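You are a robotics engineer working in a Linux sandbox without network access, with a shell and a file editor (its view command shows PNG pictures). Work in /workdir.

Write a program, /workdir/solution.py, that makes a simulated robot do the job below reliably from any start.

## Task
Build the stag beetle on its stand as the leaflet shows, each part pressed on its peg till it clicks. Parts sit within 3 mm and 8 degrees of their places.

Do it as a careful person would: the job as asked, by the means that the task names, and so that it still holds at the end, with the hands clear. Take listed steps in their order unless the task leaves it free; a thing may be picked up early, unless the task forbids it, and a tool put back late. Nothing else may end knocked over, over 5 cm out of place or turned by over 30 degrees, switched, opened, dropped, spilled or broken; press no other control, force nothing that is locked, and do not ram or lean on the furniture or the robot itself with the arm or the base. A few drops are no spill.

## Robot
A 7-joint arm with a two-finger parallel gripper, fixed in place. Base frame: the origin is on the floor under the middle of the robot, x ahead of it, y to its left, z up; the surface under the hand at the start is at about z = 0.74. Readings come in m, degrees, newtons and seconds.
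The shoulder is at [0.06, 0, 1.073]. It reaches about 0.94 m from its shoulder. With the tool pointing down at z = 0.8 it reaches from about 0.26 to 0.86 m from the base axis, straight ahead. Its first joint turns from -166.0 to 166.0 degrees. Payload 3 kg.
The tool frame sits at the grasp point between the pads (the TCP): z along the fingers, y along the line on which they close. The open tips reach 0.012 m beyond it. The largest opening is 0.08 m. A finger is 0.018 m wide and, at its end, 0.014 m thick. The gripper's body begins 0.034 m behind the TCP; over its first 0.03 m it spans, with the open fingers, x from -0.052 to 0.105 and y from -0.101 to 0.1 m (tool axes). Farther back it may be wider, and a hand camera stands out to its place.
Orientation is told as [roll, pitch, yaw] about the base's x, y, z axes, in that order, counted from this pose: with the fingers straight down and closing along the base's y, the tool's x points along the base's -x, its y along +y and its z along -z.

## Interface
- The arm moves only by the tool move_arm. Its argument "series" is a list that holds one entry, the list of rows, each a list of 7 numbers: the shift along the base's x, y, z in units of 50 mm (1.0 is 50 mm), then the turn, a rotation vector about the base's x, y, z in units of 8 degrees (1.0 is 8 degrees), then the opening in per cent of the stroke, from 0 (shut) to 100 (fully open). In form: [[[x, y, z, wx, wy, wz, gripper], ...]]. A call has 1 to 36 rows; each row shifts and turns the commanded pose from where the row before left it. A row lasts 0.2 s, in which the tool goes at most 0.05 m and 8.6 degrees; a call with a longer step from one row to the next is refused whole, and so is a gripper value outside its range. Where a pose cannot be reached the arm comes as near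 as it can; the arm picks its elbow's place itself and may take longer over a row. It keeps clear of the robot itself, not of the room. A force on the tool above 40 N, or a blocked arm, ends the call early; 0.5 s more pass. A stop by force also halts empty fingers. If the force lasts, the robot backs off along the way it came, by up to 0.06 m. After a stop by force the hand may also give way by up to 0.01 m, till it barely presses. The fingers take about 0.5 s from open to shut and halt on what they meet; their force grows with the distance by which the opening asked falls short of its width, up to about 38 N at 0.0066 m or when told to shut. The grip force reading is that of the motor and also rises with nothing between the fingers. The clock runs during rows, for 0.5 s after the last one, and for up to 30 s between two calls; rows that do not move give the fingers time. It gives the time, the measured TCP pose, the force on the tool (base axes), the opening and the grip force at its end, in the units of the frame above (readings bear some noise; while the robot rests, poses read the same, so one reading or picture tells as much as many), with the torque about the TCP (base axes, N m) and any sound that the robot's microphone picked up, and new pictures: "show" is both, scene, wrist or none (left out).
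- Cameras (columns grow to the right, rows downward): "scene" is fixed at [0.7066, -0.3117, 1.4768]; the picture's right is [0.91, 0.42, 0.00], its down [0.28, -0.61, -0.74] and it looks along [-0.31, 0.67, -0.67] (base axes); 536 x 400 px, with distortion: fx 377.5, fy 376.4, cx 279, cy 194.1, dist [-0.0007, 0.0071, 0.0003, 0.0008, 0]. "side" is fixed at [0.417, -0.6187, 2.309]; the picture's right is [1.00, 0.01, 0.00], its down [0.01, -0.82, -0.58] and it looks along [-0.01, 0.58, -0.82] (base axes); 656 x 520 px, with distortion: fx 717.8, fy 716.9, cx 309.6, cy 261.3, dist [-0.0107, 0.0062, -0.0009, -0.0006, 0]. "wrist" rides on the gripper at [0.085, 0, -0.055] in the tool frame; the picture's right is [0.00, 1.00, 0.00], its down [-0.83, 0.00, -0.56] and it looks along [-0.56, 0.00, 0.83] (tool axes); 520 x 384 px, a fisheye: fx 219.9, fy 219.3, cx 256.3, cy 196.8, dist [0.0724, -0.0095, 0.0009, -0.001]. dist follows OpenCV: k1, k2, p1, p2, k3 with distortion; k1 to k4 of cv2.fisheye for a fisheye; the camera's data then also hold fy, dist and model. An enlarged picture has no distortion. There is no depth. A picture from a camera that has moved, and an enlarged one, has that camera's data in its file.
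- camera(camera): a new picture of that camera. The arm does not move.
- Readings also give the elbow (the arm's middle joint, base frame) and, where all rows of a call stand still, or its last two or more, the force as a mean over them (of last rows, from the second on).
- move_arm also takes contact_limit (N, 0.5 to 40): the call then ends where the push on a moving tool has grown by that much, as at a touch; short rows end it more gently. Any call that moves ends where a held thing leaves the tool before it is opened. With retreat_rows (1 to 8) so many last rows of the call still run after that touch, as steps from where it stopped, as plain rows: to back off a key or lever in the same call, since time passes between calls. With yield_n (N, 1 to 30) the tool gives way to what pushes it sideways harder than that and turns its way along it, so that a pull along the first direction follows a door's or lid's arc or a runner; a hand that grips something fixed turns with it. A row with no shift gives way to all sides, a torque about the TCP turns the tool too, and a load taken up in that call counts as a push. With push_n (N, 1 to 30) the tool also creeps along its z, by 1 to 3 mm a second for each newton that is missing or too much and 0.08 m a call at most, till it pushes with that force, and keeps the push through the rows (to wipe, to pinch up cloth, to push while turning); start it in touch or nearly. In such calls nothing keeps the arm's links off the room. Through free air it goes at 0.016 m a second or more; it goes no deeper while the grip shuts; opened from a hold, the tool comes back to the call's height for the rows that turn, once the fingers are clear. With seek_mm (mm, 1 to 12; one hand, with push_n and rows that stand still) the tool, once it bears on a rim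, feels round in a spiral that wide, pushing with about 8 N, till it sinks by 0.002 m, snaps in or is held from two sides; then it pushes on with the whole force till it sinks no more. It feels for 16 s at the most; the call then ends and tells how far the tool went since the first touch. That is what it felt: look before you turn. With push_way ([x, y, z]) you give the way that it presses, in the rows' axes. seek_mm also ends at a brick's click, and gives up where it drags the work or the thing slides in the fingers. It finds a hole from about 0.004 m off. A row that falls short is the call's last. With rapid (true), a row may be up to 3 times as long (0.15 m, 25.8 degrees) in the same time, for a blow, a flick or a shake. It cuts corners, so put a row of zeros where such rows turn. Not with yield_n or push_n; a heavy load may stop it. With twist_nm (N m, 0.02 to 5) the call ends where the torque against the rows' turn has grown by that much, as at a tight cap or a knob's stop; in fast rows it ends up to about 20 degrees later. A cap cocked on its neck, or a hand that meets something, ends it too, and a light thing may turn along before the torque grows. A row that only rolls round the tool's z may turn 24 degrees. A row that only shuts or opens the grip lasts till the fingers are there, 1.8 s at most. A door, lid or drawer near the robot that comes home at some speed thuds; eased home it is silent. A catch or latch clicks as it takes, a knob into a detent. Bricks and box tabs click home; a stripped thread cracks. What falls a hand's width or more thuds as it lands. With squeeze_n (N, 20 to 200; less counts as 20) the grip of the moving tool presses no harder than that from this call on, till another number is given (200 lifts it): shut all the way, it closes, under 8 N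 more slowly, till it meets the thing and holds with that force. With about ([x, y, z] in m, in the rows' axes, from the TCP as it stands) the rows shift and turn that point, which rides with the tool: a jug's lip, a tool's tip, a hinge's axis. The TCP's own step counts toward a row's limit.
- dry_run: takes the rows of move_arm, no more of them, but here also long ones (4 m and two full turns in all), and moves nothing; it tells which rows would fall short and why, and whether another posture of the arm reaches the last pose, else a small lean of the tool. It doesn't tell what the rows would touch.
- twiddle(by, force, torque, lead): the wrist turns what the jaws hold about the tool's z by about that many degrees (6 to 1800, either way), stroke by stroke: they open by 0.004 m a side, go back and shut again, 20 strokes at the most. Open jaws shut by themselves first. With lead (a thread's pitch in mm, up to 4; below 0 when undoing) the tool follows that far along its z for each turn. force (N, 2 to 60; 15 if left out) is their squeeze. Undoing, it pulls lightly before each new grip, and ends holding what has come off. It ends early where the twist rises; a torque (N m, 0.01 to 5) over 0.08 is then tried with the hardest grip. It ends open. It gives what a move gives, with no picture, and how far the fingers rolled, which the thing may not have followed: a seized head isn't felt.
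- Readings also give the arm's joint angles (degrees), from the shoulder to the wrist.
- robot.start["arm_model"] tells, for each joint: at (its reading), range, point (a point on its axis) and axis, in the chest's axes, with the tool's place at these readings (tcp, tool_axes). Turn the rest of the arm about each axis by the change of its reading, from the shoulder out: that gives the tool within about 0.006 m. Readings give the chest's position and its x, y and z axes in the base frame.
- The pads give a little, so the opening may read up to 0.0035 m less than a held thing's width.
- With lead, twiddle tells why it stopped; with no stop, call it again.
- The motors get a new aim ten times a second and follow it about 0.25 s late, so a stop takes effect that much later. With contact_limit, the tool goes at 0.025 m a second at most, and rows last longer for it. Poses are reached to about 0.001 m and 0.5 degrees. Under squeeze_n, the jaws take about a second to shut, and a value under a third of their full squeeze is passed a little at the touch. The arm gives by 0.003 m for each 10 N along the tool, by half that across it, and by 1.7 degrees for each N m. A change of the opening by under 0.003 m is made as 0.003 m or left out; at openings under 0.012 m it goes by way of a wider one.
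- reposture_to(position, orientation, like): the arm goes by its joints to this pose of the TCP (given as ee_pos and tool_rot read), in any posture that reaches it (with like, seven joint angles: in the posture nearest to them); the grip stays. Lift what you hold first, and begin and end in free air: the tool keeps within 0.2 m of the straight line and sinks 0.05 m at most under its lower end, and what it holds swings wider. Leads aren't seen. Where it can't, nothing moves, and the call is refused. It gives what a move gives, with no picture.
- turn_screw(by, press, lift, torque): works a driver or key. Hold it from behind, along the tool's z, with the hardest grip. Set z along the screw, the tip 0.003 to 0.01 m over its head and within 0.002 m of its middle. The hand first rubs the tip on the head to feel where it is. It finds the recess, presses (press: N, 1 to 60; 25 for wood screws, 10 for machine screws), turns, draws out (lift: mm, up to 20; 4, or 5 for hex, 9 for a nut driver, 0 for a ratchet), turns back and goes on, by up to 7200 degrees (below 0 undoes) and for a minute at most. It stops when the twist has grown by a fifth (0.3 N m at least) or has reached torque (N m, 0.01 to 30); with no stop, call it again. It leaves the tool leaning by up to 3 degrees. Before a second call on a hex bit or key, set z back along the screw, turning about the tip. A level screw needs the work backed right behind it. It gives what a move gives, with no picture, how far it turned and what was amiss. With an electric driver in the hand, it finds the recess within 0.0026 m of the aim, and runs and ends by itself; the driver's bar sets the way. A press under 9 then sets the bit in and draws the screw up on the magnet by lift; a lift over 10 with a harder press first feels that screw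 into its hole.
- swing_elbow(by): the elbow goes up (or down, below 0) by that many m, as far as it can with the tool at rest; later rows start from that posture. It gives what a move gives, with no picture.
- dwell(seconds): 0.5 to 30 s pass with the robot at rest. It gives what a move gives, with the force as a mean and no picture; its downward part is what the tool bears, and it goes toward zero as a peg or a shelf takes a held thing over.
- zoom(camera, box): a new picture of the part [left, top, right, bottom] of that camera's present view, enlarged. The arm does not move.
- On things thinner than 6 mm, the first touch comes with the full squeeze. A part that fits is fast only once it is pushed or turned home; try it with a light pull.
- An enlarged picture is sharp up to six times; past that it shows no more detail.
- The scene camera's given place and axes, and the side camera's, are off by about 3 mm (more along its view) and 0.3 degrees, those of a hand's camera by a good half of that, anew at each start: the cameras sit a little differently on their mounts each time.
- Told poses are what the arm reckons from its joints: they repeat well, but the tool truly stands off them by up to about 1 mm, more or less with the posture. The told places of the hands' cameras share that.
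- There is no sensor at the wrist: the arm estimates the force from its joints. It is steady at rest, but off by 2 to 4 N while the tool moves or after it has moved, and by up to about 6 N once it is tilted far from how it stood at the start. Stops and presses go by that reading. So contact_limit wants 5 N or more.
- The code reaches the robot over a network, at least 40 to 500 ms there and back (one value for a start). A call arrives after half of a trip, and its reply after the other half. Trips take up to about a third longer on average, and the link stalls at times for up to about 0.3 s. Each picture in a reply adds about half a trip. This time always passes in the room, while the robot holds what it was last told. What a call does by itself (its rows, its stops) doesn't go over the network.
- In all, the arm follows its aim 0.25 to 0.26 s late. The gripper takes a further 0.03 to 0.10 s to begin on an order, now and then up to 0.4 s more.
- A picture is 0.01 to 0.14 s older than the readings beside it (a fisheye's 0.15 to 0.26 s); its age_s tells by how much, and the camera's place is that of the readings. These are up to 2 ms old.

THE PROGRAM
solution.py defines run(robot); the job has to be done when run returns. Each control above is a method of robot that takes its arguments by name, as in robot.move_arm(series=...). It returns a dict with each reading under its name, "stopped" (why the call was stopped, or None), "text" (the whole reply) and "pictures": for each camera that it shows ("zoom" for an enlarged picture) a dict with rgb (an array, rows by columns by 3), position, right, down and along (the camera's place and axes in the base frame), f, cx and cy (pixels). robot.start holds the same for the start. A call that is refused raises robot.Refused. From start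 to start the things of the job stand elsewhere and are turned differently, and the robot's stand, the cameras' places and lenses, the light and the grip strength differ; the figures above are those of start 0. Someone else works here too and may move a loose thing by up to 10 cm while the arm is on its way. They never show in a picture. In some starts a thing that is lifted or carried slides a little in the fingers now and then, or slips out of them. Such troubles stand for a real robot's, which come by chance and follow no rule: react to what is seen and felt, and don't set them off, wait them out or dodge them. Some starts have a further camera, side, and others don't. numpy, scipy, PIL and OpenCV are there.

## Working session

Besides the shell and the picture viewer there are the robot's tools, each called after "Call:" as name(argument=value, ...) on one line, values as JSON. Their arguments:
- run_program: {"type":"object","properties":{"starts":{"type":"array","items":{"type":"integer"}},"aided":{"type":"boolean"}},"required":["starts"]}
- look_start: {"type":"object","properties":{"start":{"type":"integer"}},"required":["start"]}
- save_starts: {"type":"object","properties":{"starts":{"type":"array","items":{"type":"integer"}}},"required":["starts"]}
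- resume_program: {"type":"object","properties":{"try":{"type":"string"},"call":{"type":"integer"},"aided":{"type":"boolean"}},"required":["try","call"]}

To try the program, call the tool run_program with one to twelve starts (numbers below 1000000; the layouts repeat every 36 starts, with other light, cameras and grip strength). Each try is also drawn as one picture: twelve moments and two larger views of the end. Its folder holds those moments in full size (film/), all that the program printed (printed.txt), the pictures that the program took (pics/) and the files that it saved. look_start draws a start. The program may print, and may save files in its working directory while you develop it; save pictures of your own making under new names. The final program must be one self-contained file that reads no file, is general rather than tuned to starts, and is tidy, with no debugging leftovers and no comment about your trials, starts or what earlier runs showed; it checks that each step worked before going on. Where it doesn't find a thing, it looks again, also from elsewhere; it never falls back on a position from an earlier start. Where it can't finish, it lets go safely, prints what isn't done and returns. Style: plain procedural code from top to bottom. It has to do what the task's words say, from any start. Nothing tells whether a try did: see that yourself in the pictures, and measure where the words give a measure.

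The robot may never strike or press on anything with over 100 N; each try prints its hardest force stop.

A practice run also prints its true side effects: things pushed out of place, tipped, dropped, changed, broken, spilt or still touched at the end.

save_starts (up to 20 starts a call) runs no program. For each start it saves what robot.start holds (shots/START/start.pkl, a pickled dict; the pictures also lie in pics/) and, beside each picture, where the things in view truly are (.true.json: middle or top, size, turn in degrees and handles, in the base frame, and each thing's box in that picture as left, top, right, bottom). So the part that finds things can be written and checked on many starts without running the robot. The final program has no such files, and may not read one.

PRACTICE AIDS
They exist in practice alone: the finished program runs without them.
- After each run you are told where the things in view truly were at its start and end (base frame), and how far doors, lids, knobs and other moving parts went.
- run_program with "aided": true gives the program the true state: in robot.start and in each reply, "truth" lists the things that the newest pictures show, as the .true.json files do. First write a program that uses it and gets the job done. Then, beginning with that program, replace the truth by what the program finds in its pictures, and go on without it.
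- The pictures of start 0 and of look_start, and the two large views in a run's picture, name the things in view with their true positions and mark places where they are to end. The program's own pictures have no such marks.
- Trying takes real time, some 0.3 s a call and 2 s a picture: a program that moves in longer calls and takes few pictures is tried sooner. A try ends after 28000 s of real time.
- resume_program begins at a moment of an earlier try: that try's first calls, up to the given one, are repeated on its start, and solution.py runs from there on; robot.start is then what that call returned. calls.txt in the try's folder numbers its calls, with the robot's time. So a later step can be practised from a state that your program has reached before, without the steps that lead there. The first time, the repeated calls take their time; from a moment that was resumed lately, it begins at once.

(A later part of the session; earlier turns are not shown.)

```bash
cd /workdir && sed -n 1,290p src/h_build.py
```

```text
# ---------------------------------------------------------------- looking closely

def around(job, name, T):
    """The other things near enough to hide a thing or to show behind it."""
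    middle = apply(T, middle_of(name))
    return [(other, U) for other, U in job["poses"].items() if other != name and other not in job["lost"]
            and np.linalg.norm(apply(U, middle_of(other)) - middle) < radius_of(name) + radius_of(other) + 30]


def refit(views, name, T, others, pivot, spread, search=None, coarse=1):
    """Fits a pose by shifts along and turns about the pivot's axes, each about its spread."""
    scale = views[-1]["f"] / np.linalg.norm((pivot - views[-1]["pose"])[:3, 3])

    def moved(x):
        return pivot @ twist(x[:3], x[3:]) @ inverse(pivot) @ T

    return moved(align(lambda x: [(v, name, moved(x), [*others, *v["fingers"]]) for v in views], spread,
                       [max(2, round(coarse * mm * scale)) for mm in (1.4, 1.0, 0.7, 0.5, 0.5)], search))


def shows(view, name, T, others):
    """Whether a close picture shows the thing at this pose. Gloss may hide its colours."""
    scene = [*others, *view["fingers"]]
    return edge_share(view, name, T, scene)[0] > 0.52 or agreement(view, name, T, scene) > 0.38


def look_over(job, point, sought=None):
    """Brings the poses of the things around a point up to date, and looks there for those that are missing."""
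    point = np.r_[point[:2], job["mat"][2, 3] + 10]
    view = look_at(job, point, 150, 275)
    if not view:
        return
    for name, T in list(job["poses"].items()):
        if name not in job["lost"] and in_picture(view, project(view, apply(T, SURFACES[name][::20]))).mean() > 0.9:
            others = around(job, name, T)
            scene, T = others + view["fingers"], settle([view], name, T, others, 5)
            if agreement(view, name, T, scene) > 0.45:
                job["poses"][name] = T
            elif edge_share(view, name, T, scene)[1] > 0.6 * edge_share(view, name, T)[1]:
                job["lost"].add(name)
    known = {name: T for name, T in job["poses"].items() if name not in job["lost"]}
    unseen = [name for name in ORDER if name not in [*job["poses"], *job["fitted"], job["held"]]]
    job["poses"].update(recognise([view], job["mat"], unseen, known))
    if "stand" in job["lost"]:
        for T in recognise([view], job["mat"], ["stand"], known).values():
            job["poses"]["stand"] = T
            job["lost"].discard("stand")
    missing = [name for name in ORDER if name in job["lost"] and name != sought
               and np.linalg.norm(apply(job["poses"][name], middle_of(name)) - point) < 150]
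    if sought in ORDER and not is_known(job, sought):
        missing.insert(0, sought)
    views, above = [view], job["aim"]
    for shift in ((0, 120, 0), (75, 0, 0), (0, -120, 0), (-60, 0, 0)) if missing else ():
        if len(views) < 4 and travel(job, pose(*pose(yaw=yaw_of(above @ DOWN))[:3, :3] @ shift) @ above):
            views.append(photograph(job, disc(point, 140)))
    for name in missing:
        job["guesses"].setdefault(name, []).append(seek(job, name, views, point))
        accept_guess(job, name, 0.42)


def is_known(job, name):
    return name in job["poses"] and name not in job["lost"]


def accept_guess(job, name, least):
    """Takes the best of the guesses at a missing part's pose for true, if its score is high enough."""
    score, T = max(job["guesses"].get(name, [(0, None)]), key=lambda guess: guess[0])
    if score > least:
        job["poses"][name] = T
        job["lost"].discard(name)
        del job["guesses"][name]


def find(job, name):
    """Makes sure that the thing's pose is known, searching from where it was last seen outwards."""
    last = apply(job["poses"][name], middle_of(name)) if name in job["poses"] else job["tool"][:3, 3]
    places = apply(job["mat"], plane_grid(np.arange(-425, 426, 170), (-80, 80)).reshape(-1, 3))
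    places = [last] * (name in job["poses"]) + sorted(places, key=lambda p: np.linalg.norm(p - last))
    for k, point in enumerate(places):
        if is_known(job, name):
            break
        look_over(job, point, name)
        accept_guess(job, name, 0.42 if k < 2 else 0.34 if k < len(places) - 1 else 0.27)
    return is_known(job, name)


def lies_flat(job, name):
    return tilt_of(job["poses"][name]) < 1 and abs(job["poses"][name][2, 3] - job["mat"][2, 3]) < 4


# ---------------------------------------------------------------- handling things on the table

def close_in(job, name, grip):
    """Comes down to just above a grip or a touch, and measures the thing's pose on the way."""
    views, points = [], obstacles(job, [name])
    for height, search in ((55, (7, 7, 0, 0, 0, 7)), (16, None)):
        T = job["poses"][name]
        target = T @ grip["pose"]
        if not (move(job, [backed(target, height)], rest=2, contact_limit=8) if views
                else travel(job, backed(target, height), grip["opening"], rest=4)):
            return False
        views.append(photograph(job, near(apply(T, SURFACES[name]), target[:3, 3], 70)))
        others, middle = around(job, name, T), pose(*apply(T, middle_of(name)))
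        if lies_flat(job, name):
            level = job["mat"][2, 3]
            if not search:
                job["levels"].append(refit(views, name, T, others, middle, (3, 3, 1, 0.02, 0.02, 3))[2, 3])
                job["mat"][2, 3] = np.median(job["levels"] + [level])
                level = job["mat"][2, 3] + np.clip(0.6 * (job["levels"][-1] - job["mat"][2, 3]), -0.5, 0.5)
            T = pose(*T[:2, 3], level, yaw_of(T))
            T = refit(views[-1:], name, T, others, middle, (3, 3, 0.01, 0.01, 0.01, 3), search)
        else:
            T = refit(views, name, T, others, middle, (2, 2, 0.4, 1, 1, 2), search and (4, 4, 0, 0, 0, 4))
        if not shows(views[-1], name, T, others):
            job["lost"].add(name)
            return False
        job["poses"][name] = T
        if not has_room(job, T @ grip["pose"], grip["width"], grip["opening"], points):
            return False
    return True


def rise(job, height=50, opening=None):
    """Opens the fingers as told, and goes straight up."""
    if opening is not None:
        move(job, [], opening, rest=1)
    return move(job, [backed(job["aim"], height)])


def back_off(job, name, grip):
    """Leaves a thing after a grip or a touch went wrong, and looks over its surroundings."""
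    rise(job, opening=max(grip["opening"], job["width"]))
    if name not in job["lost"]:
        job["failed"].append(grip["key"])
    look_over(job, apply(job["poses"][name], middle_of(name)))


def take_hold(job, name, grip):
    """Shuts the fingers on a thing. Tells whether they hold it."""
    if close_in(job, name, grip):
        target = job["poses"][name] @ grip["pose"]
        aim = led(job, target)
        move(job, [backed(aim, 13), aim], step=4, rest=1, contact_limit=8)
        if job["tool"][2, 3] - target[2, 3] < 2.2:
            move(job, [], 0, rest=1)
            if abs(job["width"] + 1 - grip["width"]) < 2.5 + 0.12 * grip["width"]:
                return True
    back_off(job, name, grip)
    return False


def still_held(job):
    """Tells whether the fingers still hold the part; if not, notes that it has to be sought below them."""
    if job["held"] and job["width"] < 1.5:
        T = job["tool"] @ job["in hand"]
        job["poses"][job["held"]] = pose(*T[:2, 3], job["mat"][2, 3], yaw_of(T))
        job["lost"].add(job["held"])
        job["held"] = None
    return job["held"] is not None


def pick_up(job, name, grip):
    if not take_hold(job, name, grip):
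        return False
    job["held"], job["grip"], job["source"] = name, grip, job["poses"].pop(name)
    job["in hand"] = inverse(job["tool"]) @ job["source"]
    move(job, [raised(job["aim"], 12)], step=6)
    return still_held(job)


def lay_down(job, spot):
    """Lets the held part go just over the mat at this pose."""
    name, grip = job["held"], job["grip"]
    target = spot @ grip["pose"]
    lowest = apply(target @ job["in hand"], SURFACES[name])[:, 2].min() - job["mat"][2, 3]
    if travel(job, raised(target, 18 - min(lowest, 0))):
        if move(job, [raised(target, 6)], contact_limit=6):
            move(job, [led(job, raised(target, 0.5))], step=2, rest=1, contact_limit=6)
        if still_held(job):
            job["poses"][name], job["held"] = spot, None
            if not lies_flat(job, name) or tilt_of(job["in hand"] @ grip["pose"]) > 12:
                job["lost"].add(name)
            rise(job, opening=grip["opening"])
    still_held(job)


def drag(job, name, touch, shifts):
    """Draws a part along the mat under the shut fingertips."""
    if close_in(job, name, touch):
        target = job["poses"][name] @ touch["pose"]
        aim = led(job, target)
        move(job, [raised(aim, 13), raised(aim, 1)], step=4, contact_limit=8)
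        if job["tool"][2, 3] - target[2, 3] < 4:
            move(job, [raised(aim, -2.5)], step=2, rest=1)
            move(job, [pose(*shift) @ job["aim"] for shift in shifts], step=5, rest=2, contact_limit=18)
            job["poses"][name] = pose(*(job["tool"] - target)[:2, 3]) @ job["poses"][name]
            rise(job)
            return
    back_off(job, name, touch)


def relocate(job, name, next_grips):
    """Takes a part to, or towards, where one of the next grips will work. Tells whether there was a way to try."""
    T, points = job["poses"][name], obstacles(job, [name])
    later = np.vstack([points, beetle_points(job, name)])
    grip = lifting_grip(job, name, T, all_grips(name), points)
    flat = kind_of(name) in ("wing", "wing case")
    plan = free_drag(job, name, T, next_grips, later, 400 if flat else 100) if flat or not grip else None
    spot = free_spot(job, name, T, grip, next_grips, later) if grip and not plan else None
    if spot is not None:
        if pick_up(job, name, grip):
            lay_down(job, spot)
        return True
    plan = plan or free_drag(job, name, T, *((next_grips, later) if grip else (all_grips(name), points)))
    if plan:
        drag(job, name, *plan)
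    return bool(plan)


def set_upright(job, name):
    """Takes up a part that has fallen awry, turns it and lets it go over free mat. Tells whether there was a way."""
    T, points = job["poses"][name], obstacles(job, [name])
    grips = releases(job, name, loose_grips(job, name, T))
    for _ in range(8):
        grip = lifting_grip(job, name, T, grips, points)
        if not grip:
            break
        hand = T @ grip["pose"] @ DOWN
        release = pose(*hand[:2, 3], job["mat"][2, 3], yaw_of(hand)) @ grip["release"]
        wide = {**grip, "opening": letting_go(grip)}
        spot = free_spot(job, name, release, wide, [wide], points)
        if spot is not None:
            if pick_up(job, name, grip):
                job["grip"] = wide
                job["failed"].append(grip["key"])
                lay_down(job, spot)
            return True
        grips = [g for g in grips if g is not grip]
    return False


def slide_stand(job, distance):
    """Pulls the stand away from the wall by the name plate's peg, or pushes it back, if the way is free."""
    stand, points = job["poses"]["stand"], obstacles(job, ["stand"])
    path = [pose(*-d * job["mat"][:3, 1]) @ stand for d in np.linspace(0, distance, 7)[1:]]
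    tree = KDTree(near(points, stand[:3, 3], 300))
    body = np.vstack([SURFACES["stand"], SURFACES["bare stand"]])[::3]
    if any(tree.query(apply(T, body), distance_upper_bound=4)[0].min() < 4 for T in path):
        return
    grip = best_grip(job, "stand", stand, grips_of("stand", STAND_GRIPS), points, path[1::2])
    if grip and take_hold(job, "stand", grip):
        before = job["tool"]
        move(job, [path[-1] @ inverse(stand) @ job["aim"]], step=4, rest=2, contact_limit=18)
        job["poses"]["stand"] = pose(*(job["tool"] - before)[:2, 3]) @ job["poses"]["stand"]
        job["pulled"] += (before - job["tool"])[:3, 3] @ job["mat"][:3, 1]
        rise(job, opening=grip["opening"])


def make_room(job):
    """Keeps the stand far enough from the leaflet for the hand, and in the end within 40 mm of where it was."""
    waiting = [name for name in ORDER[4:10] + ["head"] if name not in job["fitted"]]
    if not waiting and job["pulled"] > 42 and "name plate" not in job["fitted"]:
        slide_stand(job, 36 - job["pulled"])
    for distance in range(0, 71 - int(job["pulled"]), 10):
        stand = pose(*-distance * job["mat"][:3, 1]) @ job["poses"]["stand"]
        if all(any(g["cost"] < (20 if distance else 26) for g in placing_grips(job, name, stand, job["room"]))
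               for name in waiting):
            if distance:
                slide_stand(job, distance)
            break


def clear_way(job, name):
    """Moves one of the parts that this part would shut in from its place. Tells whether it tried to."""
    stand = job["poses"]["stand"]
    placed = apply(stand @ SEATS[name], SURFACES[name])
    tree, reach = KDTree(placed[:, :2]), ORDER.index(name) + 1
    for other in [part for part in ORDER[reach:] if part in job["poses"] and part not in job["lost"]]:
        T = job["poses"][other]
        if tree.query(apply(T, SURFACES[other][::10])[:, :2])[0].min() < 110:
            later = np.vstack([obstacles(job, [name, other] + ORDER[reach:ORDER.index(other)]), placed])
            if not lifting_grip(job, other, T, all_grips(other), later):
                if relocate(job, other, placing_grips(job, other, stand, job["room"]) or all_grips(other)):
                    return True
    return False


# ---------------------------------------------------------------- fitting parts
```

```bash
cd /workdir && sed -n 290,530p src/h_build.py
```

```text
# ---------------------------------------------------------------- fitting parts

# Where to feel for a peg after each miss, ahead of and beside the place that the pictures give.
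FEELING = [(0, 0), (0, 0), (1.5, 0), (-1.5, 0), (0, 0), (0, 1.5), (0, -1.5)]


def sight(job, name, radius, pitch=0.0):
    """A picture from which it is measured how the part lies in the hand and where the stand is, or None."""
    stand, held = job["poses"]["stand"], job["tool"] @ job["in hand"]
    seat, pads = stand @ SEATS[name], job["tool"] @ pose(z=6)
    view = photograph(job, np.vstack([disc(apply(held, (0, 0, 8)), radius), disc(seat[:3, 3], radius)]))
    scene = [("stand", stand), *view["fingers"]]
    fits = [refit([view], name, held, scene[:1], pads, (1, 1, 0.02, 0.1, 0.1 + pitch / 3, 2), (2, 1.5, 0, 0, pitch, 2))]
    if edge_share(view, name, fits[0], scene)[0] < 0.6:
        fits.append(refit([view], name, held, scene[:1], pads, (4, 1, 3, 1, 10, 2), (7, 1, 6, 0, 20, 2)))
    shares = [edge_share(view, name, T, scene)[0] for T in fits]
    held = fits[-1] if shares[-1] > shares[0] + 0.12 else fits[0]
    job["in hand"] = inverse(job["tool"]) @ held
    view["fingers"].append((name, held))
    stand = refit([view], "stand", stand, [], seat, (2, 2, 0.01, 0.01, 0.01, 1),
                  np.multiply((6, 6, 0, 0, 0, 3), 1 if radius > 50 else 0.3).tolist())
    if edge_share(view, "stand", stand, view["fingers"])[0] < 0.35:
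        job["lost"].add("stand")
        return None
    job["poses"]["stand"] = pose(*stand[:2, 3], job["poses"]["stand"][2, 3], yaw_of(stand))
    return view if max(shares) > 0.35 else None


def level_stand(job, name, views):
    """Measures the stand's height from two pictures, and goes by the middle one of all such measurements."""
    stand = job["poses"]["stand"]
    seat = stand @ SEATS[name]
    job["stand levels"].append(refit(views, "stand", stand, [], seat, (2, 2, 1, 0.01, 0.01, 1))[2, 3])
    stand = pose(*stand[:2, 3], np.median(job["stand levels"]), yaw_of(stand))
    job["poses"]["stand"] = refit(views, "stand", stand, [], seat, (2, 2, 0.01, 0.01, 0.01, 1))


def off_seat(job, name):
    """The held part's pose as seen from its seat."""
    return inverse(job["poses"]["stand"] @ SEATS[name]) @ job["tool"] @ job["in hand"]


def seated_tool(job, name):
    return job["poses"]["stand"] @ SEATS[name] @ inverse(job["in hand"])


def wiggle_down(job, target, clear, top):
    """Lines the part up at a clear height and goes down in small circles, so that the peg's top finds the hole."""
    for height in (clear + 1, clear, clear - 0.3):
        move(job, [led(job, raised(target, height))], step=2, rest=2, contact_limit=6)
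        if height == clear and np.hypot(*(job["tool"] - target)[:2, 3]) < 0.5:
            break
    aim = led(job, target)
    circles = [pose(1.1 * np.cos(1.25 * k), 1.1 * np.sin(1.25 * k), z) @ aim
               for k, z in enumerate(np.linspace(clear - 1, top - 4, 24 if clear < top + 2 else 31))]
    move(job, [*circles, raised(aim, top - 5.5)], step=1.8, rest=3, contact_limit=12)


def press(job, seated):
    """Pushes straight down beyond a tool pose, harder each time and giving way sideways, till there is a click."""
    unloaded, aim = job["force"] * (1, 1, 0), led(job, seated)
    for depth in np.arange(2, 22, 2.5):
        if not move(job, [raised(aim, -depth)], step=1.5, rest=3, contact_limit=30):
            break
        push = job["force"] - unloaded
        if job["clicked"] or push[2] > 31:
            break
        aim = pose(*0.15 * push[:2]) @ aim
    move(job, [raised(job["tool"], -0.5)], rest=1)


def lower_onto_peg(job, name):
    """Carries the held part to its peg and lowers it, pressing if the grip allows. Tells whether it's on the peg."""
    top = 6.5 if name == "name plate" else 8 if name in MIDDLE_PARTS else 9
    clear, swing = 12.7 if name in BODY_PEGS else top + 1.5, 12 if kind_of(name) == "wing" else 0
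    for attempt in range(4):
        target = seated_tool(job, name)
        if not (move(job, [raised(job["aim"], 14), raised(target, 45)], rest=4) if attempt
                else travel(job, raised(target, 45), rest=4)):
            return False
        above = sight(job, name, 55, swing if attempt else 0)
        target = seated_tool(job, name)
        if (not above or tilt_of(job["in hand"] @ job["grip"]["pose"]) > 9 + swing / 2
                or not has_room(job, raised(target, 6), job["width"], job["width"], obstacles(job))
                or not move(job, [raised(target, clear + 2.5)], rest=2, contact_limit=8)):
            return False
        close = sight(job, name, 36)
        if not close:
            return False
        level_stand(job, name, [above, close])
        aside = pose(yaw=yaw_of(target @ DOWN))[:3, :2] @ FEELING[job["misses"] % len(FEELING)]
        wiggle_down(job, pose(*aside) @ seated_tool(job, name), clear, top)
        if not still_held(job):
            return False
        seen = sight(job, name, 45, swing)
        off = off_seat(job, name)
        if seen and np.hypot(*off[:2, 3]) < 3 and off[2, 3] < top + 0.5 and tilt_of(off) < 6:
            if kind_of(name) not in LET_GO:
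                press(job, raised(job["tool"], -off[2, 3]))
            if job["clicked"] or off_seat(job, name)[2, 3] < top - 3.2:
                return True
        job["misses"] += 1
    return False


def set_in_place(job, name):
    """Puts the held part on its peg and lets go of it."""
    job["clicked"] = False
    if lower_onto_peg(job, name) or job["clicked"]:
        lower = LET_GO.get(kind_of(name), np.inf) - off_seat(job, name)[2, 3]
        if lower < 0:
            move(job, [raised(job["aim"], lower)], step=1, rest=1, contact_limit=6)
        width, points = job["grip"]["width"], obstacles(job)
        play = next((d for d in (9, 7) if has_room(job, job["tool"], width, width + d + 1, points)), 4)
        job["held"], job["on peg"] = None, name
        job["poses"][name] = job["poses"]["stand"] @ SEATS[name]
        rise(job, 32, width + play)


def seen_on_peg(job, name):
    """Tells whether a picture from where the hand is shows the part on its peg."""
    stand = job["poses"]["stand"]
    seat = stand @ SEATS[name]
    view = photograph(job, disc(apply(seat, (0, 0, 8)), 50))
    stand = refit([view], "stand", stand, [(name, seat)], seat, (2, 2, 0.01, 0.01, 0.01, 1), (4, 4, 0, 0, 0, 2))
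    if edge_share(view, "stand", stand, [(name, seat), *view["fingers"]])[0] > 0.4:
        job["poses"]["stand"] = pose(*stand[:2, 3], job["poses"]["stand"][2, 3], yaw_of(stand))
    seat, tilt = job["poses"]["stand"] @ SEATS[name], 0.1 if job["clicked"] else 5
    scene = [("stand", job["poses"]["stand"])]
    T = refit([view], name, seat, scene, seat, (1, 1, 0.2 * tilt, tilt, tilt, 1), (1, 1, 0.3 * tilt, tilt, tilt, 1))
    job["poses"][name] = seat
    return shows(view, name, T, scene)


def press_with_fingertips(job, name):
    """Presses a part that sits loosely on its peg home."""
    seat, yaw = job["poses"][name], yaw_of(job["aim"] @ DOWN)
    touches = [{**t, "cost": t["cost"] + abs(wrap(yaw_of(seat @ t["pose"] @ DOWN) - yaw)) / 15}
               for t in touches_of(name, TOUCHES[kind_of(name)][:1])]
    touch = best_grip(job, name, seat, touches, obstacles(job, [name]))
    if touch:
        target = seat @ touch["pose"]
        job["failed"].append(touch["key"])
        if travel(job, raised(target, 24), 0, rest=1):
            move(job, [raised(target, 9)], rest=2, contact_limit=8)
            press(job, target)
            rise(job, 32)


def fasten(job, name):
    """Counts the part on its peg as fitted if it has clicked, and else presses it or finds that it isn't there."""
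    there = seen_on_peg(job, name)
    if not there:
        move(job, [], 0, rest=1)
    if not there and job["width"] > 1.5:
        job["held"], job["on peg"] = name, None
        del job["poses"][name]
    elif not job["clicked"] and (there or job["misses"] % 2 == 0):
        press_with_fingertips(job, name)
        job["misses"] += not job["clicked"]
    elif not job["clicked"]:
        job["on peg"] = None
        job["lost"].add(name)
    if job["clicked"] and job["on peg"]:
        job["on peg"] = None
        del job["poses"][name]
        job["fitted"].append(name)
        shape_stand(job["fitted"])


def put_back(job):
    """Lays a part that couldn't be fitted back on the mat."""
    if still_held(job):
        rise(job, 25)
        lay_down(job, job["source"])
    if still_held(job):
        spot = free_spot(job, job["held"], job["source"], job["grip"], [job["grip"]], obstacles(job))
        if spot is not None:
            lay_down(job, spot)


def work_on(job, name):
    """Takes the next step towards fitting a part. Tells whether there was one."""
    if job["on peg"]:
        fasten(job, name)
        put_back(job)
        return job["held"] is None
    if not (find(job, "stand") and find(job, name)):
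        return False
    for part in [part for part in ORDER if is_known(job, part) and not lies_flat(job, part)]:
        if set_upright(job, part):
            put_back(job)
            return job["held"] is None and (find(job, part) or part != name)
    if not lies_flat(job, name):
        return False
    make_room(job)
    if job["lost"] & {"stand", name} or clear_way(job, name):
        return True
    points = obstacles(job, [name])
    grips = placing_grips(job, name, job["poses"]["stand"], points)
    grip = lifting_grip(job, name, job["poses"][name], grips, points)
    if not grip:
        return bool(grips) and relocate(job, name, grips)
    if pick_up(job, name, grip):
        set_in_place(job, name)
    put_back(job)
    return job["held"] is None


def withdraw(job):
    """Takes the open hand up and away from the beetle."""
    put_back(job)
    x, y, _ = apply(job["mat"], (0, -170, 0))
    above = hand_pose(x, y, TABLE + 260, np.degrees(np.arctan2(y, x)) + 45)
    if job["held"] is None:
        rise(job, 40)
        travel(job, above, 80)


def run(robot):
    job = begin(robot)
    try:
        if survey(job) or survey(job):
            for name in ORDER:
                find(job, name)
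            for name in ORDER:
                job["misses"] = 0
                for _ in range(16):
                    if name in job["fitted"] or not work_on(job, name):
                        break
                if name not in job["fitted"]:
                    break
        withdraw(job)
    except robot.Refused as refusal:
        print("The robot refused a call:", refusal)
    left = [name for name in ORDER if name not in job["fitted"]]
    print("Not fitted: " + ", ".join(left) if left else "The beetle is built.")
```

```bash
cd /workdir && cat src/f_x_fallen.py && cat dev_a.py dev_b.py x_flip.py && cat tr.py
```

```text
# ---------------------------------------------------------------- finding a part that has fallen

CELL = 4
SPIRAL = np.arange(2500)
DIRECTIONS = Rotation.from_euler("yz", np.c_[np.arccos(np.linspace(-1, 1, 2500)), 2.39996 * SPIRAL]).apply((0, 0, 1))
NEIGHBOURS = KDTree(DIRECTIONS).query(DIRECTIONS, 20)[1]


def resting_directions(name):
    """For each of the part's directions that may point down as it's let go, the one that does when it lies still."""
    hulls = [ConvexHull(s["corners"]) for s in SHAPES[name]]
    centre = np.average([h.points.mean(0) for h in hulls], axis=0, weights=[h.volume for h in hulls])
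    height = ((np.vstack([h.points for h in hulls]) - centre) @ DIRECTIONS.T).max(0)
    end = NEIGHBOURS[SPIRAL, height[NEIGHBOURS].argmin(1)]
    for _ in range(8):
        end = end[end]
    return DIRECTIONS[end]


def painted_skin(name, chance):
    """Points strewn over a part's outside, about its middle, with their normals and their colours' numbers."""
    rows = []
    for s in SHAPES[name]:
        points = surface_points([s], 1.5)
        for other in SHAPES[name]:
            if other is not s:
                points = points[(points @ other["planes"][:, :3].T + other["planes"][:, 3]).max(1) > 0.05]
        if s["colour"] in PAINTS:
            normals = s["planes"][(points @ s["planes"][:, :3].T + s["planes"][:, 3]).argmax(1), :3]
            rows += [(*p, *n, list(PAINTS).index(s["colour"])) for p, n in zip(points - middle_of(name), normals)]
    rows = chance.permutation(rows)
    return rows[:, :3], rows[:, 3:6], rows[:, 6].astype(int)


def evidence(view, colours, scene, mat):
    """For each colour, a coarse picture that is above zero where it shows and no known thing explains it.

    The rarer one of the part's colours is, the more it counts. With the pictures come the known things' distances.
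    """
    t = tones(cv2.resize(view["rgb"], None, fx=1 / CELL, fy=1 / CELL, interpolation=cv2.INTER_AREA), view["white"])
    pixels = (plane_grid(np.arange(t.shape[1]), np.arange(t.shape[0]))[..., :2] + 0.5) * CELL - 0.5
    depth, shown = (a.reshape(t.shape[:2]) for a in first_hit(view, pixels.reshape(-1, 2), scene))
    alike = np.array([np.minimum(likeness(t, colour) / 0.4, 1) for colour in PAINTS])
    known = np.max([a * ndimage.binary_dilation(shown == c, np.ones((3, 3))) for a, c in zip(alike, PAINTS)], axis=0)
    share = np.bincount(colours, minlength=len(PAINTS))[:, None, None] / len(colours)
    own = (alike * (share > 0)).max(0)
    ground = ground_behind(view, pixels.reshape(-1, 2), mat).reshape(pixels.shape)
    weight = (1 - known) * np.where((abs(ground - (0, 20)) < (445, 200)).all(-1), 1, 0.15)
    return np.minimum(1.6 * own - 1, 0) + weight * (0.3 * own + 0.7 * alike / np.sqrt(share + 0.03)), depth


def evidence_at(view, maps, points, colours):
    """The evidence for its colour behind each point, none where a known thing hides it, and its cell's number."""
    value, depth = maps
    pixels = project(view, points)
    u, v = np.moveaxis((pixels / CELL).astype(int).clip(0, np.array(depth.shape[::-1]) - 1), -1, 0)
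    seen = in_picture(view, pixels) & (np.linalg.norm(points - view["pose"][:3, 3], axis=-1) < depth[v, u] + 3)
    return value[colours, v, u] * seen, v * depth.shape[1] + u


def likely_poses(job, name, views, point):
    """Poses around a point in which the part's outside covers the most evidence, found by trial and error."""
    chance, table = np.random.default_rng(len(job["failed"])), job["mat"][2, 3]
    scene = [(other, T) for other, T in job["poses"].items() if other != name and other not in job["lost"]]
    body, normals, colours = painted_skin(name, chance)
    maps = [evidence(view, colours, scene + view["fingers"], job["mat"]) for view in views]
    corners = body[ConvexHull(body).vertices]

    def rate(turns, places, count):
        """Lifts the places out of the table, and gives each pose's score."""
        places[:, 2] = np.maximum(places[:, 2], table - (turns[:, 2] @ corners.T).min(1))
        points, total = body[:count] @ turns.transpose(0, 2, 1) + places[:, None], 0
        for view, m in zip(views, maps):
            value, cells = evidence_at(view, m, points, colours[:count])
            facing = np.einsum("ni,nij->nj", view["pose"][:3, 3] - places, turns) @ normals[:count].T > 0
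            cells = np.where(facing, cells, -1)
            order = cells.argsort(1)
            fresh = np.diff(np.take_along_axis(cells, order, 1), prepend=-1) > 0
            total = total + (np.take_along_axis(value, order, 1) * fresh).sum(1)
        return total

    space = np.vstack([plane_grid(np.arange(-150, 151, 3), np.arange(-150, 151, 3), z).reshape(-1, 3)
                       for z in range(3, 100, 4)]) + (*point[:2], table)
    odds = np.exp(8 * np.mean([evidence_at(view, m, space, np.bincount(colours).argmax())[0]
                               for view, m in zip(views, maps)], axis=0))
    odds *= np.exp(-np.linalg.norm((space - point)[:, :2], axis=1) / 30)
    rests = np.array([Rotation.align_vectors([(0, 0, -1)], [down])[0].as_matrix()
                      for down in np.unique(resting_directions(name), axis=0)])
    turns = np.vstack([rests[chance.integers(len(rests), size=8000)], Rotation.random(8000, chance).as_matrix(),
                       Rotation.from_rotvec(chance.normal(0, 0.3, (8000, 3))).as_matrix()])
    turns = Rotation.from_euler("z", chance.uniform(0, 7, (len(turns), 1))).as_matrix() @ turns
    places = space[chance.choice(len(space), len(turns), p=odds / odds.sum())]
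    places -= np.einsum("nij,nj->ni", turns, body[chance.integers(len(body), size=len(turns))])
    scores = rate(turns, places, 100)
    for keep, count, sizes in ((700, 250, np.geomspace(9, 2.5, 36)), (150, 1500, np.geomspace(4, 0.7, 60))):
        best = np.argsort(-scores)[:keep]
        turns, places = turns[best], places[best]
        scores = rate(turns, places, count)
        for size in sizes:
            steps = chance.normal(0, size, (2, keep, 3)) * (chance.random((2, keep, 3)) < 0.5)
            trial = Rotation.from_rotvec(steps[0] * 1.5 / radius_of(name)).as_matrix() @ turns, places + steps[1]
            new = rate(*trial, count)
            better = new > scores
            turns[better], places[better], scores[better] = trial[0][better], trial[1][better], new[better]
    poses, outlines = [], []
    for k in np.argsort(-scores):
        placed = corners @ turns[k].T + places[k]
        if all(np.linalg.norm(placed - other, axis=1).mean() > 6 for other in outlines):
            outlines.append(placed)
            poses.append(twist(places[k], Rotation.from_matrix(turns[k]).as_rotvec(True)) @ pose(*-middle_of(name)))
    return poses


def could_lie(job, name, T):
    """Whether a part at this pose would rest on something, without being sunk in it."""
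    body = apply(T, SURFACES[name][::4])
    sunk, gaps = body[:, 2] < job["mat"][2, 3] - 4, [body[:, 2].min() - job["mat"][2, 3]]
    for other, U in around(job, name, T):
        local = apply(inverse(U), body)
        outside = np.min([(local @ s["planes"][:, :3].T + s["planes"][:, 3]).max(1) for s in SHAPES[other]], axis=0)
        sunk |= outside < -2
        gaps.append(outside.min())
    return sunk.mean() < 0.06 and min(gaps) < 7


def seek(job, name, views, point):
    """The best score and pose for a part that may lie any way round, on the table or on other things."""
    def fitted(T, coarse):
        return refit(views, name, T, around(job, name, T), T @ pose(*middle_of(name)), (4, 4, 4, 12, 12, 12),
                     (3, 3, 3, 12, 12, 12) if coarse > 1 else None, coarse)

    def rated(T):
        scenes = [(view, name, T, around(job, name, T) + view["fingers"]) for view in views]
        in_sight = sum(edge_share(*s)[1] for s in scenes) / (sum(edge_share(*s[:3])[1] for s in scenes) + 1)
        return np.mean([agreement(*s) for s in scenes]) * min(in_sight / 0.7, 1) * could_lie(job, name, T), T

    fits = sorted((rated(fitted(T, 2)) for T in likely_poses(job, name, views, point)[:40]), key=lambda fit: -fit[0])
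    fits = [rated(fitted(T, 1)) for _, T in fits[:5]]
    known = {other: T for other, T in job["poses"].items() if other not in [name, *job["lost"]]}
    flat = [pose(*T[:2, 3], job["mat"][2, 3], yaw_of(T)) for _, T in fits if tilt_of(T) < 25]
    for T in flat + list(recognise(views[:1], job["mat"], [name], known).values()):
        score, T = rated(readable(views[0], name, settle(views, name, T, around(job, name, T), 4)))
        fits.append((1.12 * score, T))
    return max(fits, key=lambda fit: fit[0])


import pickle, time as _time, sys as _sys, traceback as _tb
_LOG = open("trace.txt", "w"); _FITS = []; _J = {}; _T0 = _time.time()
def dlog(*a):
    print(*a, file=_LOG, flush=True)
def _r(a, n=1):
    return np.round(np.asarray(a, float), n).tolist()
class Spy:
    def __init__(self, robot):
        self._r = robot; self.start = robot.start; self.Refused = robot.Refused; self.n = _J.get("n", 0); self.truth = {}
    def __getattr__(self, name):
        def call(**kw):
            r = getattr(self._r, name)(**kw); self.n += 1
            f = _sys._getframe(1); chain = []
            while f and len(chain) < 4 and f.f_code.co_name != "run":
                if f.f_code.co_name not in ("move", "wrapped", "<listcomp>"): chain.append(f.f_code.co_name)
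                f = f.f_back
            s = f"#{self.n} {'' if name == 'move_arm' else name} {'<'.join(chain[:2])}"
            if "series" in kw: s += f" r{len(kw['series'][0])}" + "".join(f" {k[:1]}{v}" for k, v in kw.items() if k != "series")
            if "ee_pos" in r and name != "zoom":
                s += f" t{r['t']:.0f} p{_r(np.array(r['ee_pos']) * 1e3)} F{_r(r.get('mean force', r['wrist_force']), 0)} w{r['grip_width'] * 1e3:.1f}"
                if "travel" in chain: s += f" q{[int(q) for q in r['joint angles']]}"
            if r.get("heard"): s += f" HEARD {r['heard']}"
            if r["stopped"]: s += f" STOP {str(r['stopped'])[:70]}"
            if "out of reach" in r["text"]: s += " OUTOFREACH"
            for p in r.get("pictures", {}).values(): p["n"] = self.n
            for t in r.get("truth", []):
                now = (*np.round(np.array(t["centre"]) * 1e3).astype(int).tolist(), int(t["yaw"]), t["tilt"]); old = self.truth.get(t["name"], now)
                if np.abs(np.subtract(now, old)).max() > 1: s += f" [{t['name']} {now}]"
                if np.abs(np.subtract(now, old)).max() > 1 or t["name"] not in self.truth: self.truth[t["name"]] = now
            dlog(s.replace(", ", ","))
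            return r
        return call
def _light(v):
    return {k: x for k, x in v.items() if k not in ("rgb", "soft")}
def _wrap(fname, after=None, before=None):
    f = globals()[fname]
    def wrapped(*a, **k):
        if before: before(*a, **k)
        out = f(*a, **k)
        if after: after(out, *a, **k)
        return out
    globals()[fname] = wrapped
def _refit(out, views, name, T, others, pivot, spread, search=None, coarse=0):
    if coarse: return
    D = inverse(pivot) @ out @ inverse(T) @ pivot
    _FITS.append(([_light(v) for v in views], name, T, others, pivot, spread, search, out, list(_J["job"]["fitted"])))
    dlog(f"    fit{len(_FITS) - 1} {name} {_r(D[:3, 3], 2)} {_r(rotation_of(D))} share {edge_share(views[-1], name, out, [*others, *views[-1]['fingers']])[0]:.2f}".replace(", ", ","))
def _work(job, name):
    _J["job"] = job
    dlog(f"== {name} real{_time.time() - _T0:.0f}s lost{sorted(job['lost'])} call{job['robot'].n}")
    pickle.dump({**job, "robot": None, "n": job["robot"].n}, open(f"job{job['robot'].n}.pkl", "wb")) if SAVE else 0
    pickle.dump(_FITS, open("fits.pkl", "wb"))
def _gr(job, name, grip, *a):
    _J["job"] = job; U = grip["pose"] @ DOWN
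    dlog(f"  {_sys._getframe(2).f_code.co_name}: {name} {tuple(_r(grip['key'][1:]))} lean{rotation_of(pose(yaw=-yaw_of(U)) @ U)[1]:.0f} cost{grip['cost']:.0f} at{_r(apply(inverse(job['mat']), apply(job['poses'][name], middle_of(name))), 0)}")
def _sight(out, job, name, radius, pitch=0):
    D = inverse(job["poses"]["stand"] @ SEATS[name]) @ job["tool"] @ job["in hand"]; G = job["in hand"] @ job["grip"]["pose"]
    dlog(f"    sight {bool(out)} rel{_r(D[:3, 3])}{_r(rotation_of(D))} grip{_r(G[:3, 3])}{_r(rotation_of(G))}".replace(", ", ","))
SAVE = True
_wrap("refit", _refit); _wrap("work_on", before=_work); _wrap("close_in", before=_gr); _wrap("sight", _sight)
_wrap("survey", lambda out, job: dlog("survey", out, [n for n in ORDER if n not in job["poses"]], "table", _r(job["mat"][2, 3], 2), "corr", _r(job["correction"][:3, 3]), _r(rotation_of(job["correction"]), 2)))
_wrap("level_stand", lambda out, job, *a: dlog("    levels", _r(job["levels"][-1], 2), _r(job["mat"][2, 3], 2), "stand", _r(job["stand levels"][-1], 2), _r(job["poses"]["stand"][2, 3], 2)))
_wrap("look_over", lambda out, job, *p: dlog("  look_over lost", sorted(job["lost"])))
_wrap("travel", lambda out, job, *a, **k: out or dlog("  TRAVEL FAILED"))
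_wrap("lower_onto_peg", lambda out, *a: out or dlog("  LOWER FAILED"))
_wrap("seen_on_peg", lambda out, *a: out or dlog("  NOT SEEN ON PEG"))
_wrap("take_hold", lambda out, *a: out or dlog("  HOLD FAILED"))
_wrap("relocate", lambda out, job, name, g: dlog("  relocate", name, out))
def _lr(H):
    U = H @ DOWN; y = U[:3, 1]; roll = np.degrees(np.arcsin(y[2]))
    return round(rotation_of(twist(turn=(-roll, 0, 0)) @ pose(yaw=-np.degrees(np.arctan2(-y[0], y[1]))) @ U)[1]), round(roll)
_DROPS = []
def _seek(out, job, name, views, point):
    dlog(f"  seek {name} {out[0]:.2f} at{_r(apply(out[1], middle_of(name)), 0)} tilt{tilt_of(out[1]):.0f} truth{job['robot'].truth.get(name) or job['robot'].truth.get('beetle ' + name)}".replace(", ", ","))
    _DROPS.append((name, [_light(v) for v in views], {**job, "robot": None, "poses": dict(job["poses"]), "lost": set(job["lost"]), "fitted": list(job["fitted"])}, dict(job["robot"].truth)))
    pickle.dump(_DROPS, open("drops.pkl", "wb"))
_wrap("seek", _seek)
_wrap("set_upright", lambda out, job, name: out or dlog("  NO WAY TO SET UPRIGHT", name))
_wrap("lay_down", before=lambda job, spot: tilt_of(spot) > 1 and dlog(f"  tumble w{job['grip']['width']:.0f} from{_lr(job['source'] @ job['grip']['pose'])} to{_lr(spot @ job['grip']['pose'])} tilt{tilt_of(spot):.0f}".replace(", ", ",")))
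LIMIT = 99
def _limit(job, name):
    if len(job["fitted"]) >= _J.setdefault("first", len(job["fitted"])) + LIMIT: raise SystemError("limit")
_wrap("work_on", before=_limit)
RESUME = None
if RESUME:
    _J.update(pickle.load(open(RESUME, "rb")))
    def begin(robot):
        job = {"on peg": None, "misses": 0, "guesses": {}, **_J, "robot": robot}; shape_stand(job["fitted"]); return job
    def survey(job):
        return True
    _find = find
    def find(job, name):
        return name in job["fitted"] or _find(job, name)
_run = globals().get("_run", run)
def run(robot):
    try:
        _run(Spy(robot))
    except Exception:
        dlog(_tb.format_exc()); print(_tb.format_exc()[-200:])
    pickle.dump(_FITS, open("fits.pkl", "wb")); dlog(f"end real{_time.time() - _T0:.0f}s")


import inspect
_src = open("/workdir/src/g_plan.py").read()
_src = _src[_src.index("def releases"):_src.index("def letting_go")].replace("def releases", "def _spoil").replace("    outcome = (0.6", "    tilts = 180 - tilts\n    outcome = (0.6")
exec(_src)
_releases = releases
NAMES = ["left feeler", "head", "left wing case", "neck shield", "name plate", "thorax", "abdomen", "left jaw", "left wing", "left front leg"]


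def _run(robot):
    global releases
    job = begin(robot); _J["job"] = job; survey(job)
    for name in [n for n in NAMES if n in job["poses"]]:
        dlog("==", name, "real0s lost[] call%d" % robot.n)
        releases = _spoil
        for k in range(3):
            if not find(job, name) or tilt_of(job["poses"][name]) > 140 or not set_upright(job, name):
                break
            put_back(job)
        releases = _releases
        dlog("  RIGHTING")
        for k in range(7):
            if not find(job, name) or lies_flat(job, name) or not set_upright(job, name):
                break
            put_back(job)
        dlog("  RESULT", name, k, is_known(job, name) and lies_flat(job, name), robot.truth.get(name) or robot.truth.get("beetle " + name))
        if job["held"] or not is_known(job, name):
            break
# tr.py rundir [-a] | rundir from to [-f] : compact digest of a trace (only eventful parts unless -a)
import sys,re
d=sys.argv[1]; L=re.sub(r'np.float64\((.*?)\)',r'\1',open(d+'/trace.txt').read()).split('\n')
if len(sys.argv)>3:
    a,b=int(sys.argv[2]),int(sys.argv[3]); n=0
    for l in L:
        if l.startswith('#'): n=int(l.split()[0][1:])
        if a<=n<=b and ' zoom ' not in l and 'levels' not in l and ('-f' in sys.argv or not l.startswith('    fit')): print(re.sub(r'STOP stopped in row (\d+): the force on the tool changed by as much as was aske?',r'CONTACT\1',l).replace('.0,',',').replace('.0]',']').replace('beetle ','')[:200])
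    sys.exit()
out=''; last=None
for l in L:
    if l.startswith('=='):
        name=l.split(' real')[0][3:]; lost=' lost'+l.split('lost')[1].split(' call')[0] if 'lost[]' not in l else ''
        out+=('\n'+name+' #'+l.split('call')[-1]+':' if name!=last else ' |' + (l.split('call')[-1] if 'snap' not in out[-9:] and 'rel[' not in out[-26:] else ''))+lost; last=name
    elif l.startswith('survey') or l.startswith('end'): out+='\n'+l
    elif l.startswith('    sight'):
        m=re.match(r'    sight (\w+) rel\[(.*?)\]\[(.*?)\] grip\[(.*?)\]\[(.*?)\]',l); z=float(m[2].split(',')[2]); p=float(m[5].split(',')[1])
        if m[1]=='False': out+=' NOSIGHT'
        if z<9.5: out+=f' rel[{m[2]}]'+(f'p{p:.0f}' if abs(p)>5 else '')
    elif l.startswith('    '): pass
    elif l.startswith('  take_hold') or l.startswith('  drag'):
        m=re.match(r'  (\w+): (.*?) \((.*?)\) lean(\S+) cost(\S+)',l); out+=f" {m[1][:4]}({'' if m[2]==last else m[2]+' '}h{float(m[3].split(',')[2]):.0f} l{m[4]})"
    elif l.startswith('  look_over'): out+=' look'
    elif l.startswith('  '): out+=' '+l.strip()
    elif l.startswith('#'):
        n=l.split()[0]
        if 'HEARD' in l: out+=' '+l.split('HEARD ')[1].split(' STOP')[0].split(' [')[0]+(re.search(r'F\[.*?,.*?,(.*?)\.',l)[1] if ' F[' in l else '')
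        if 'STOP' in l: out+=f' {n}:'+('contact' if 'changed by as much' in l else l.split('STOP ')[1][17:50])+'@'+l.split()[1].split('<')[0]
        if 'OUTOFREACH' in l: out+=f' {n}:OUTOFREACH'
    elif l.strip(): out+='\n'+l
for l in out.split('\n'):
    if l and ('-a' in sys.argv or not re.fullmatch(r'[a-z ]+ #\d+:( drag\([^)]*\) relocate [a-z ]+ True \|\d+)? take\(h\S+ l\S+\) rel\[\S+\]( \|)? snap\d+( \|)?',l)): print(l[:900])
```

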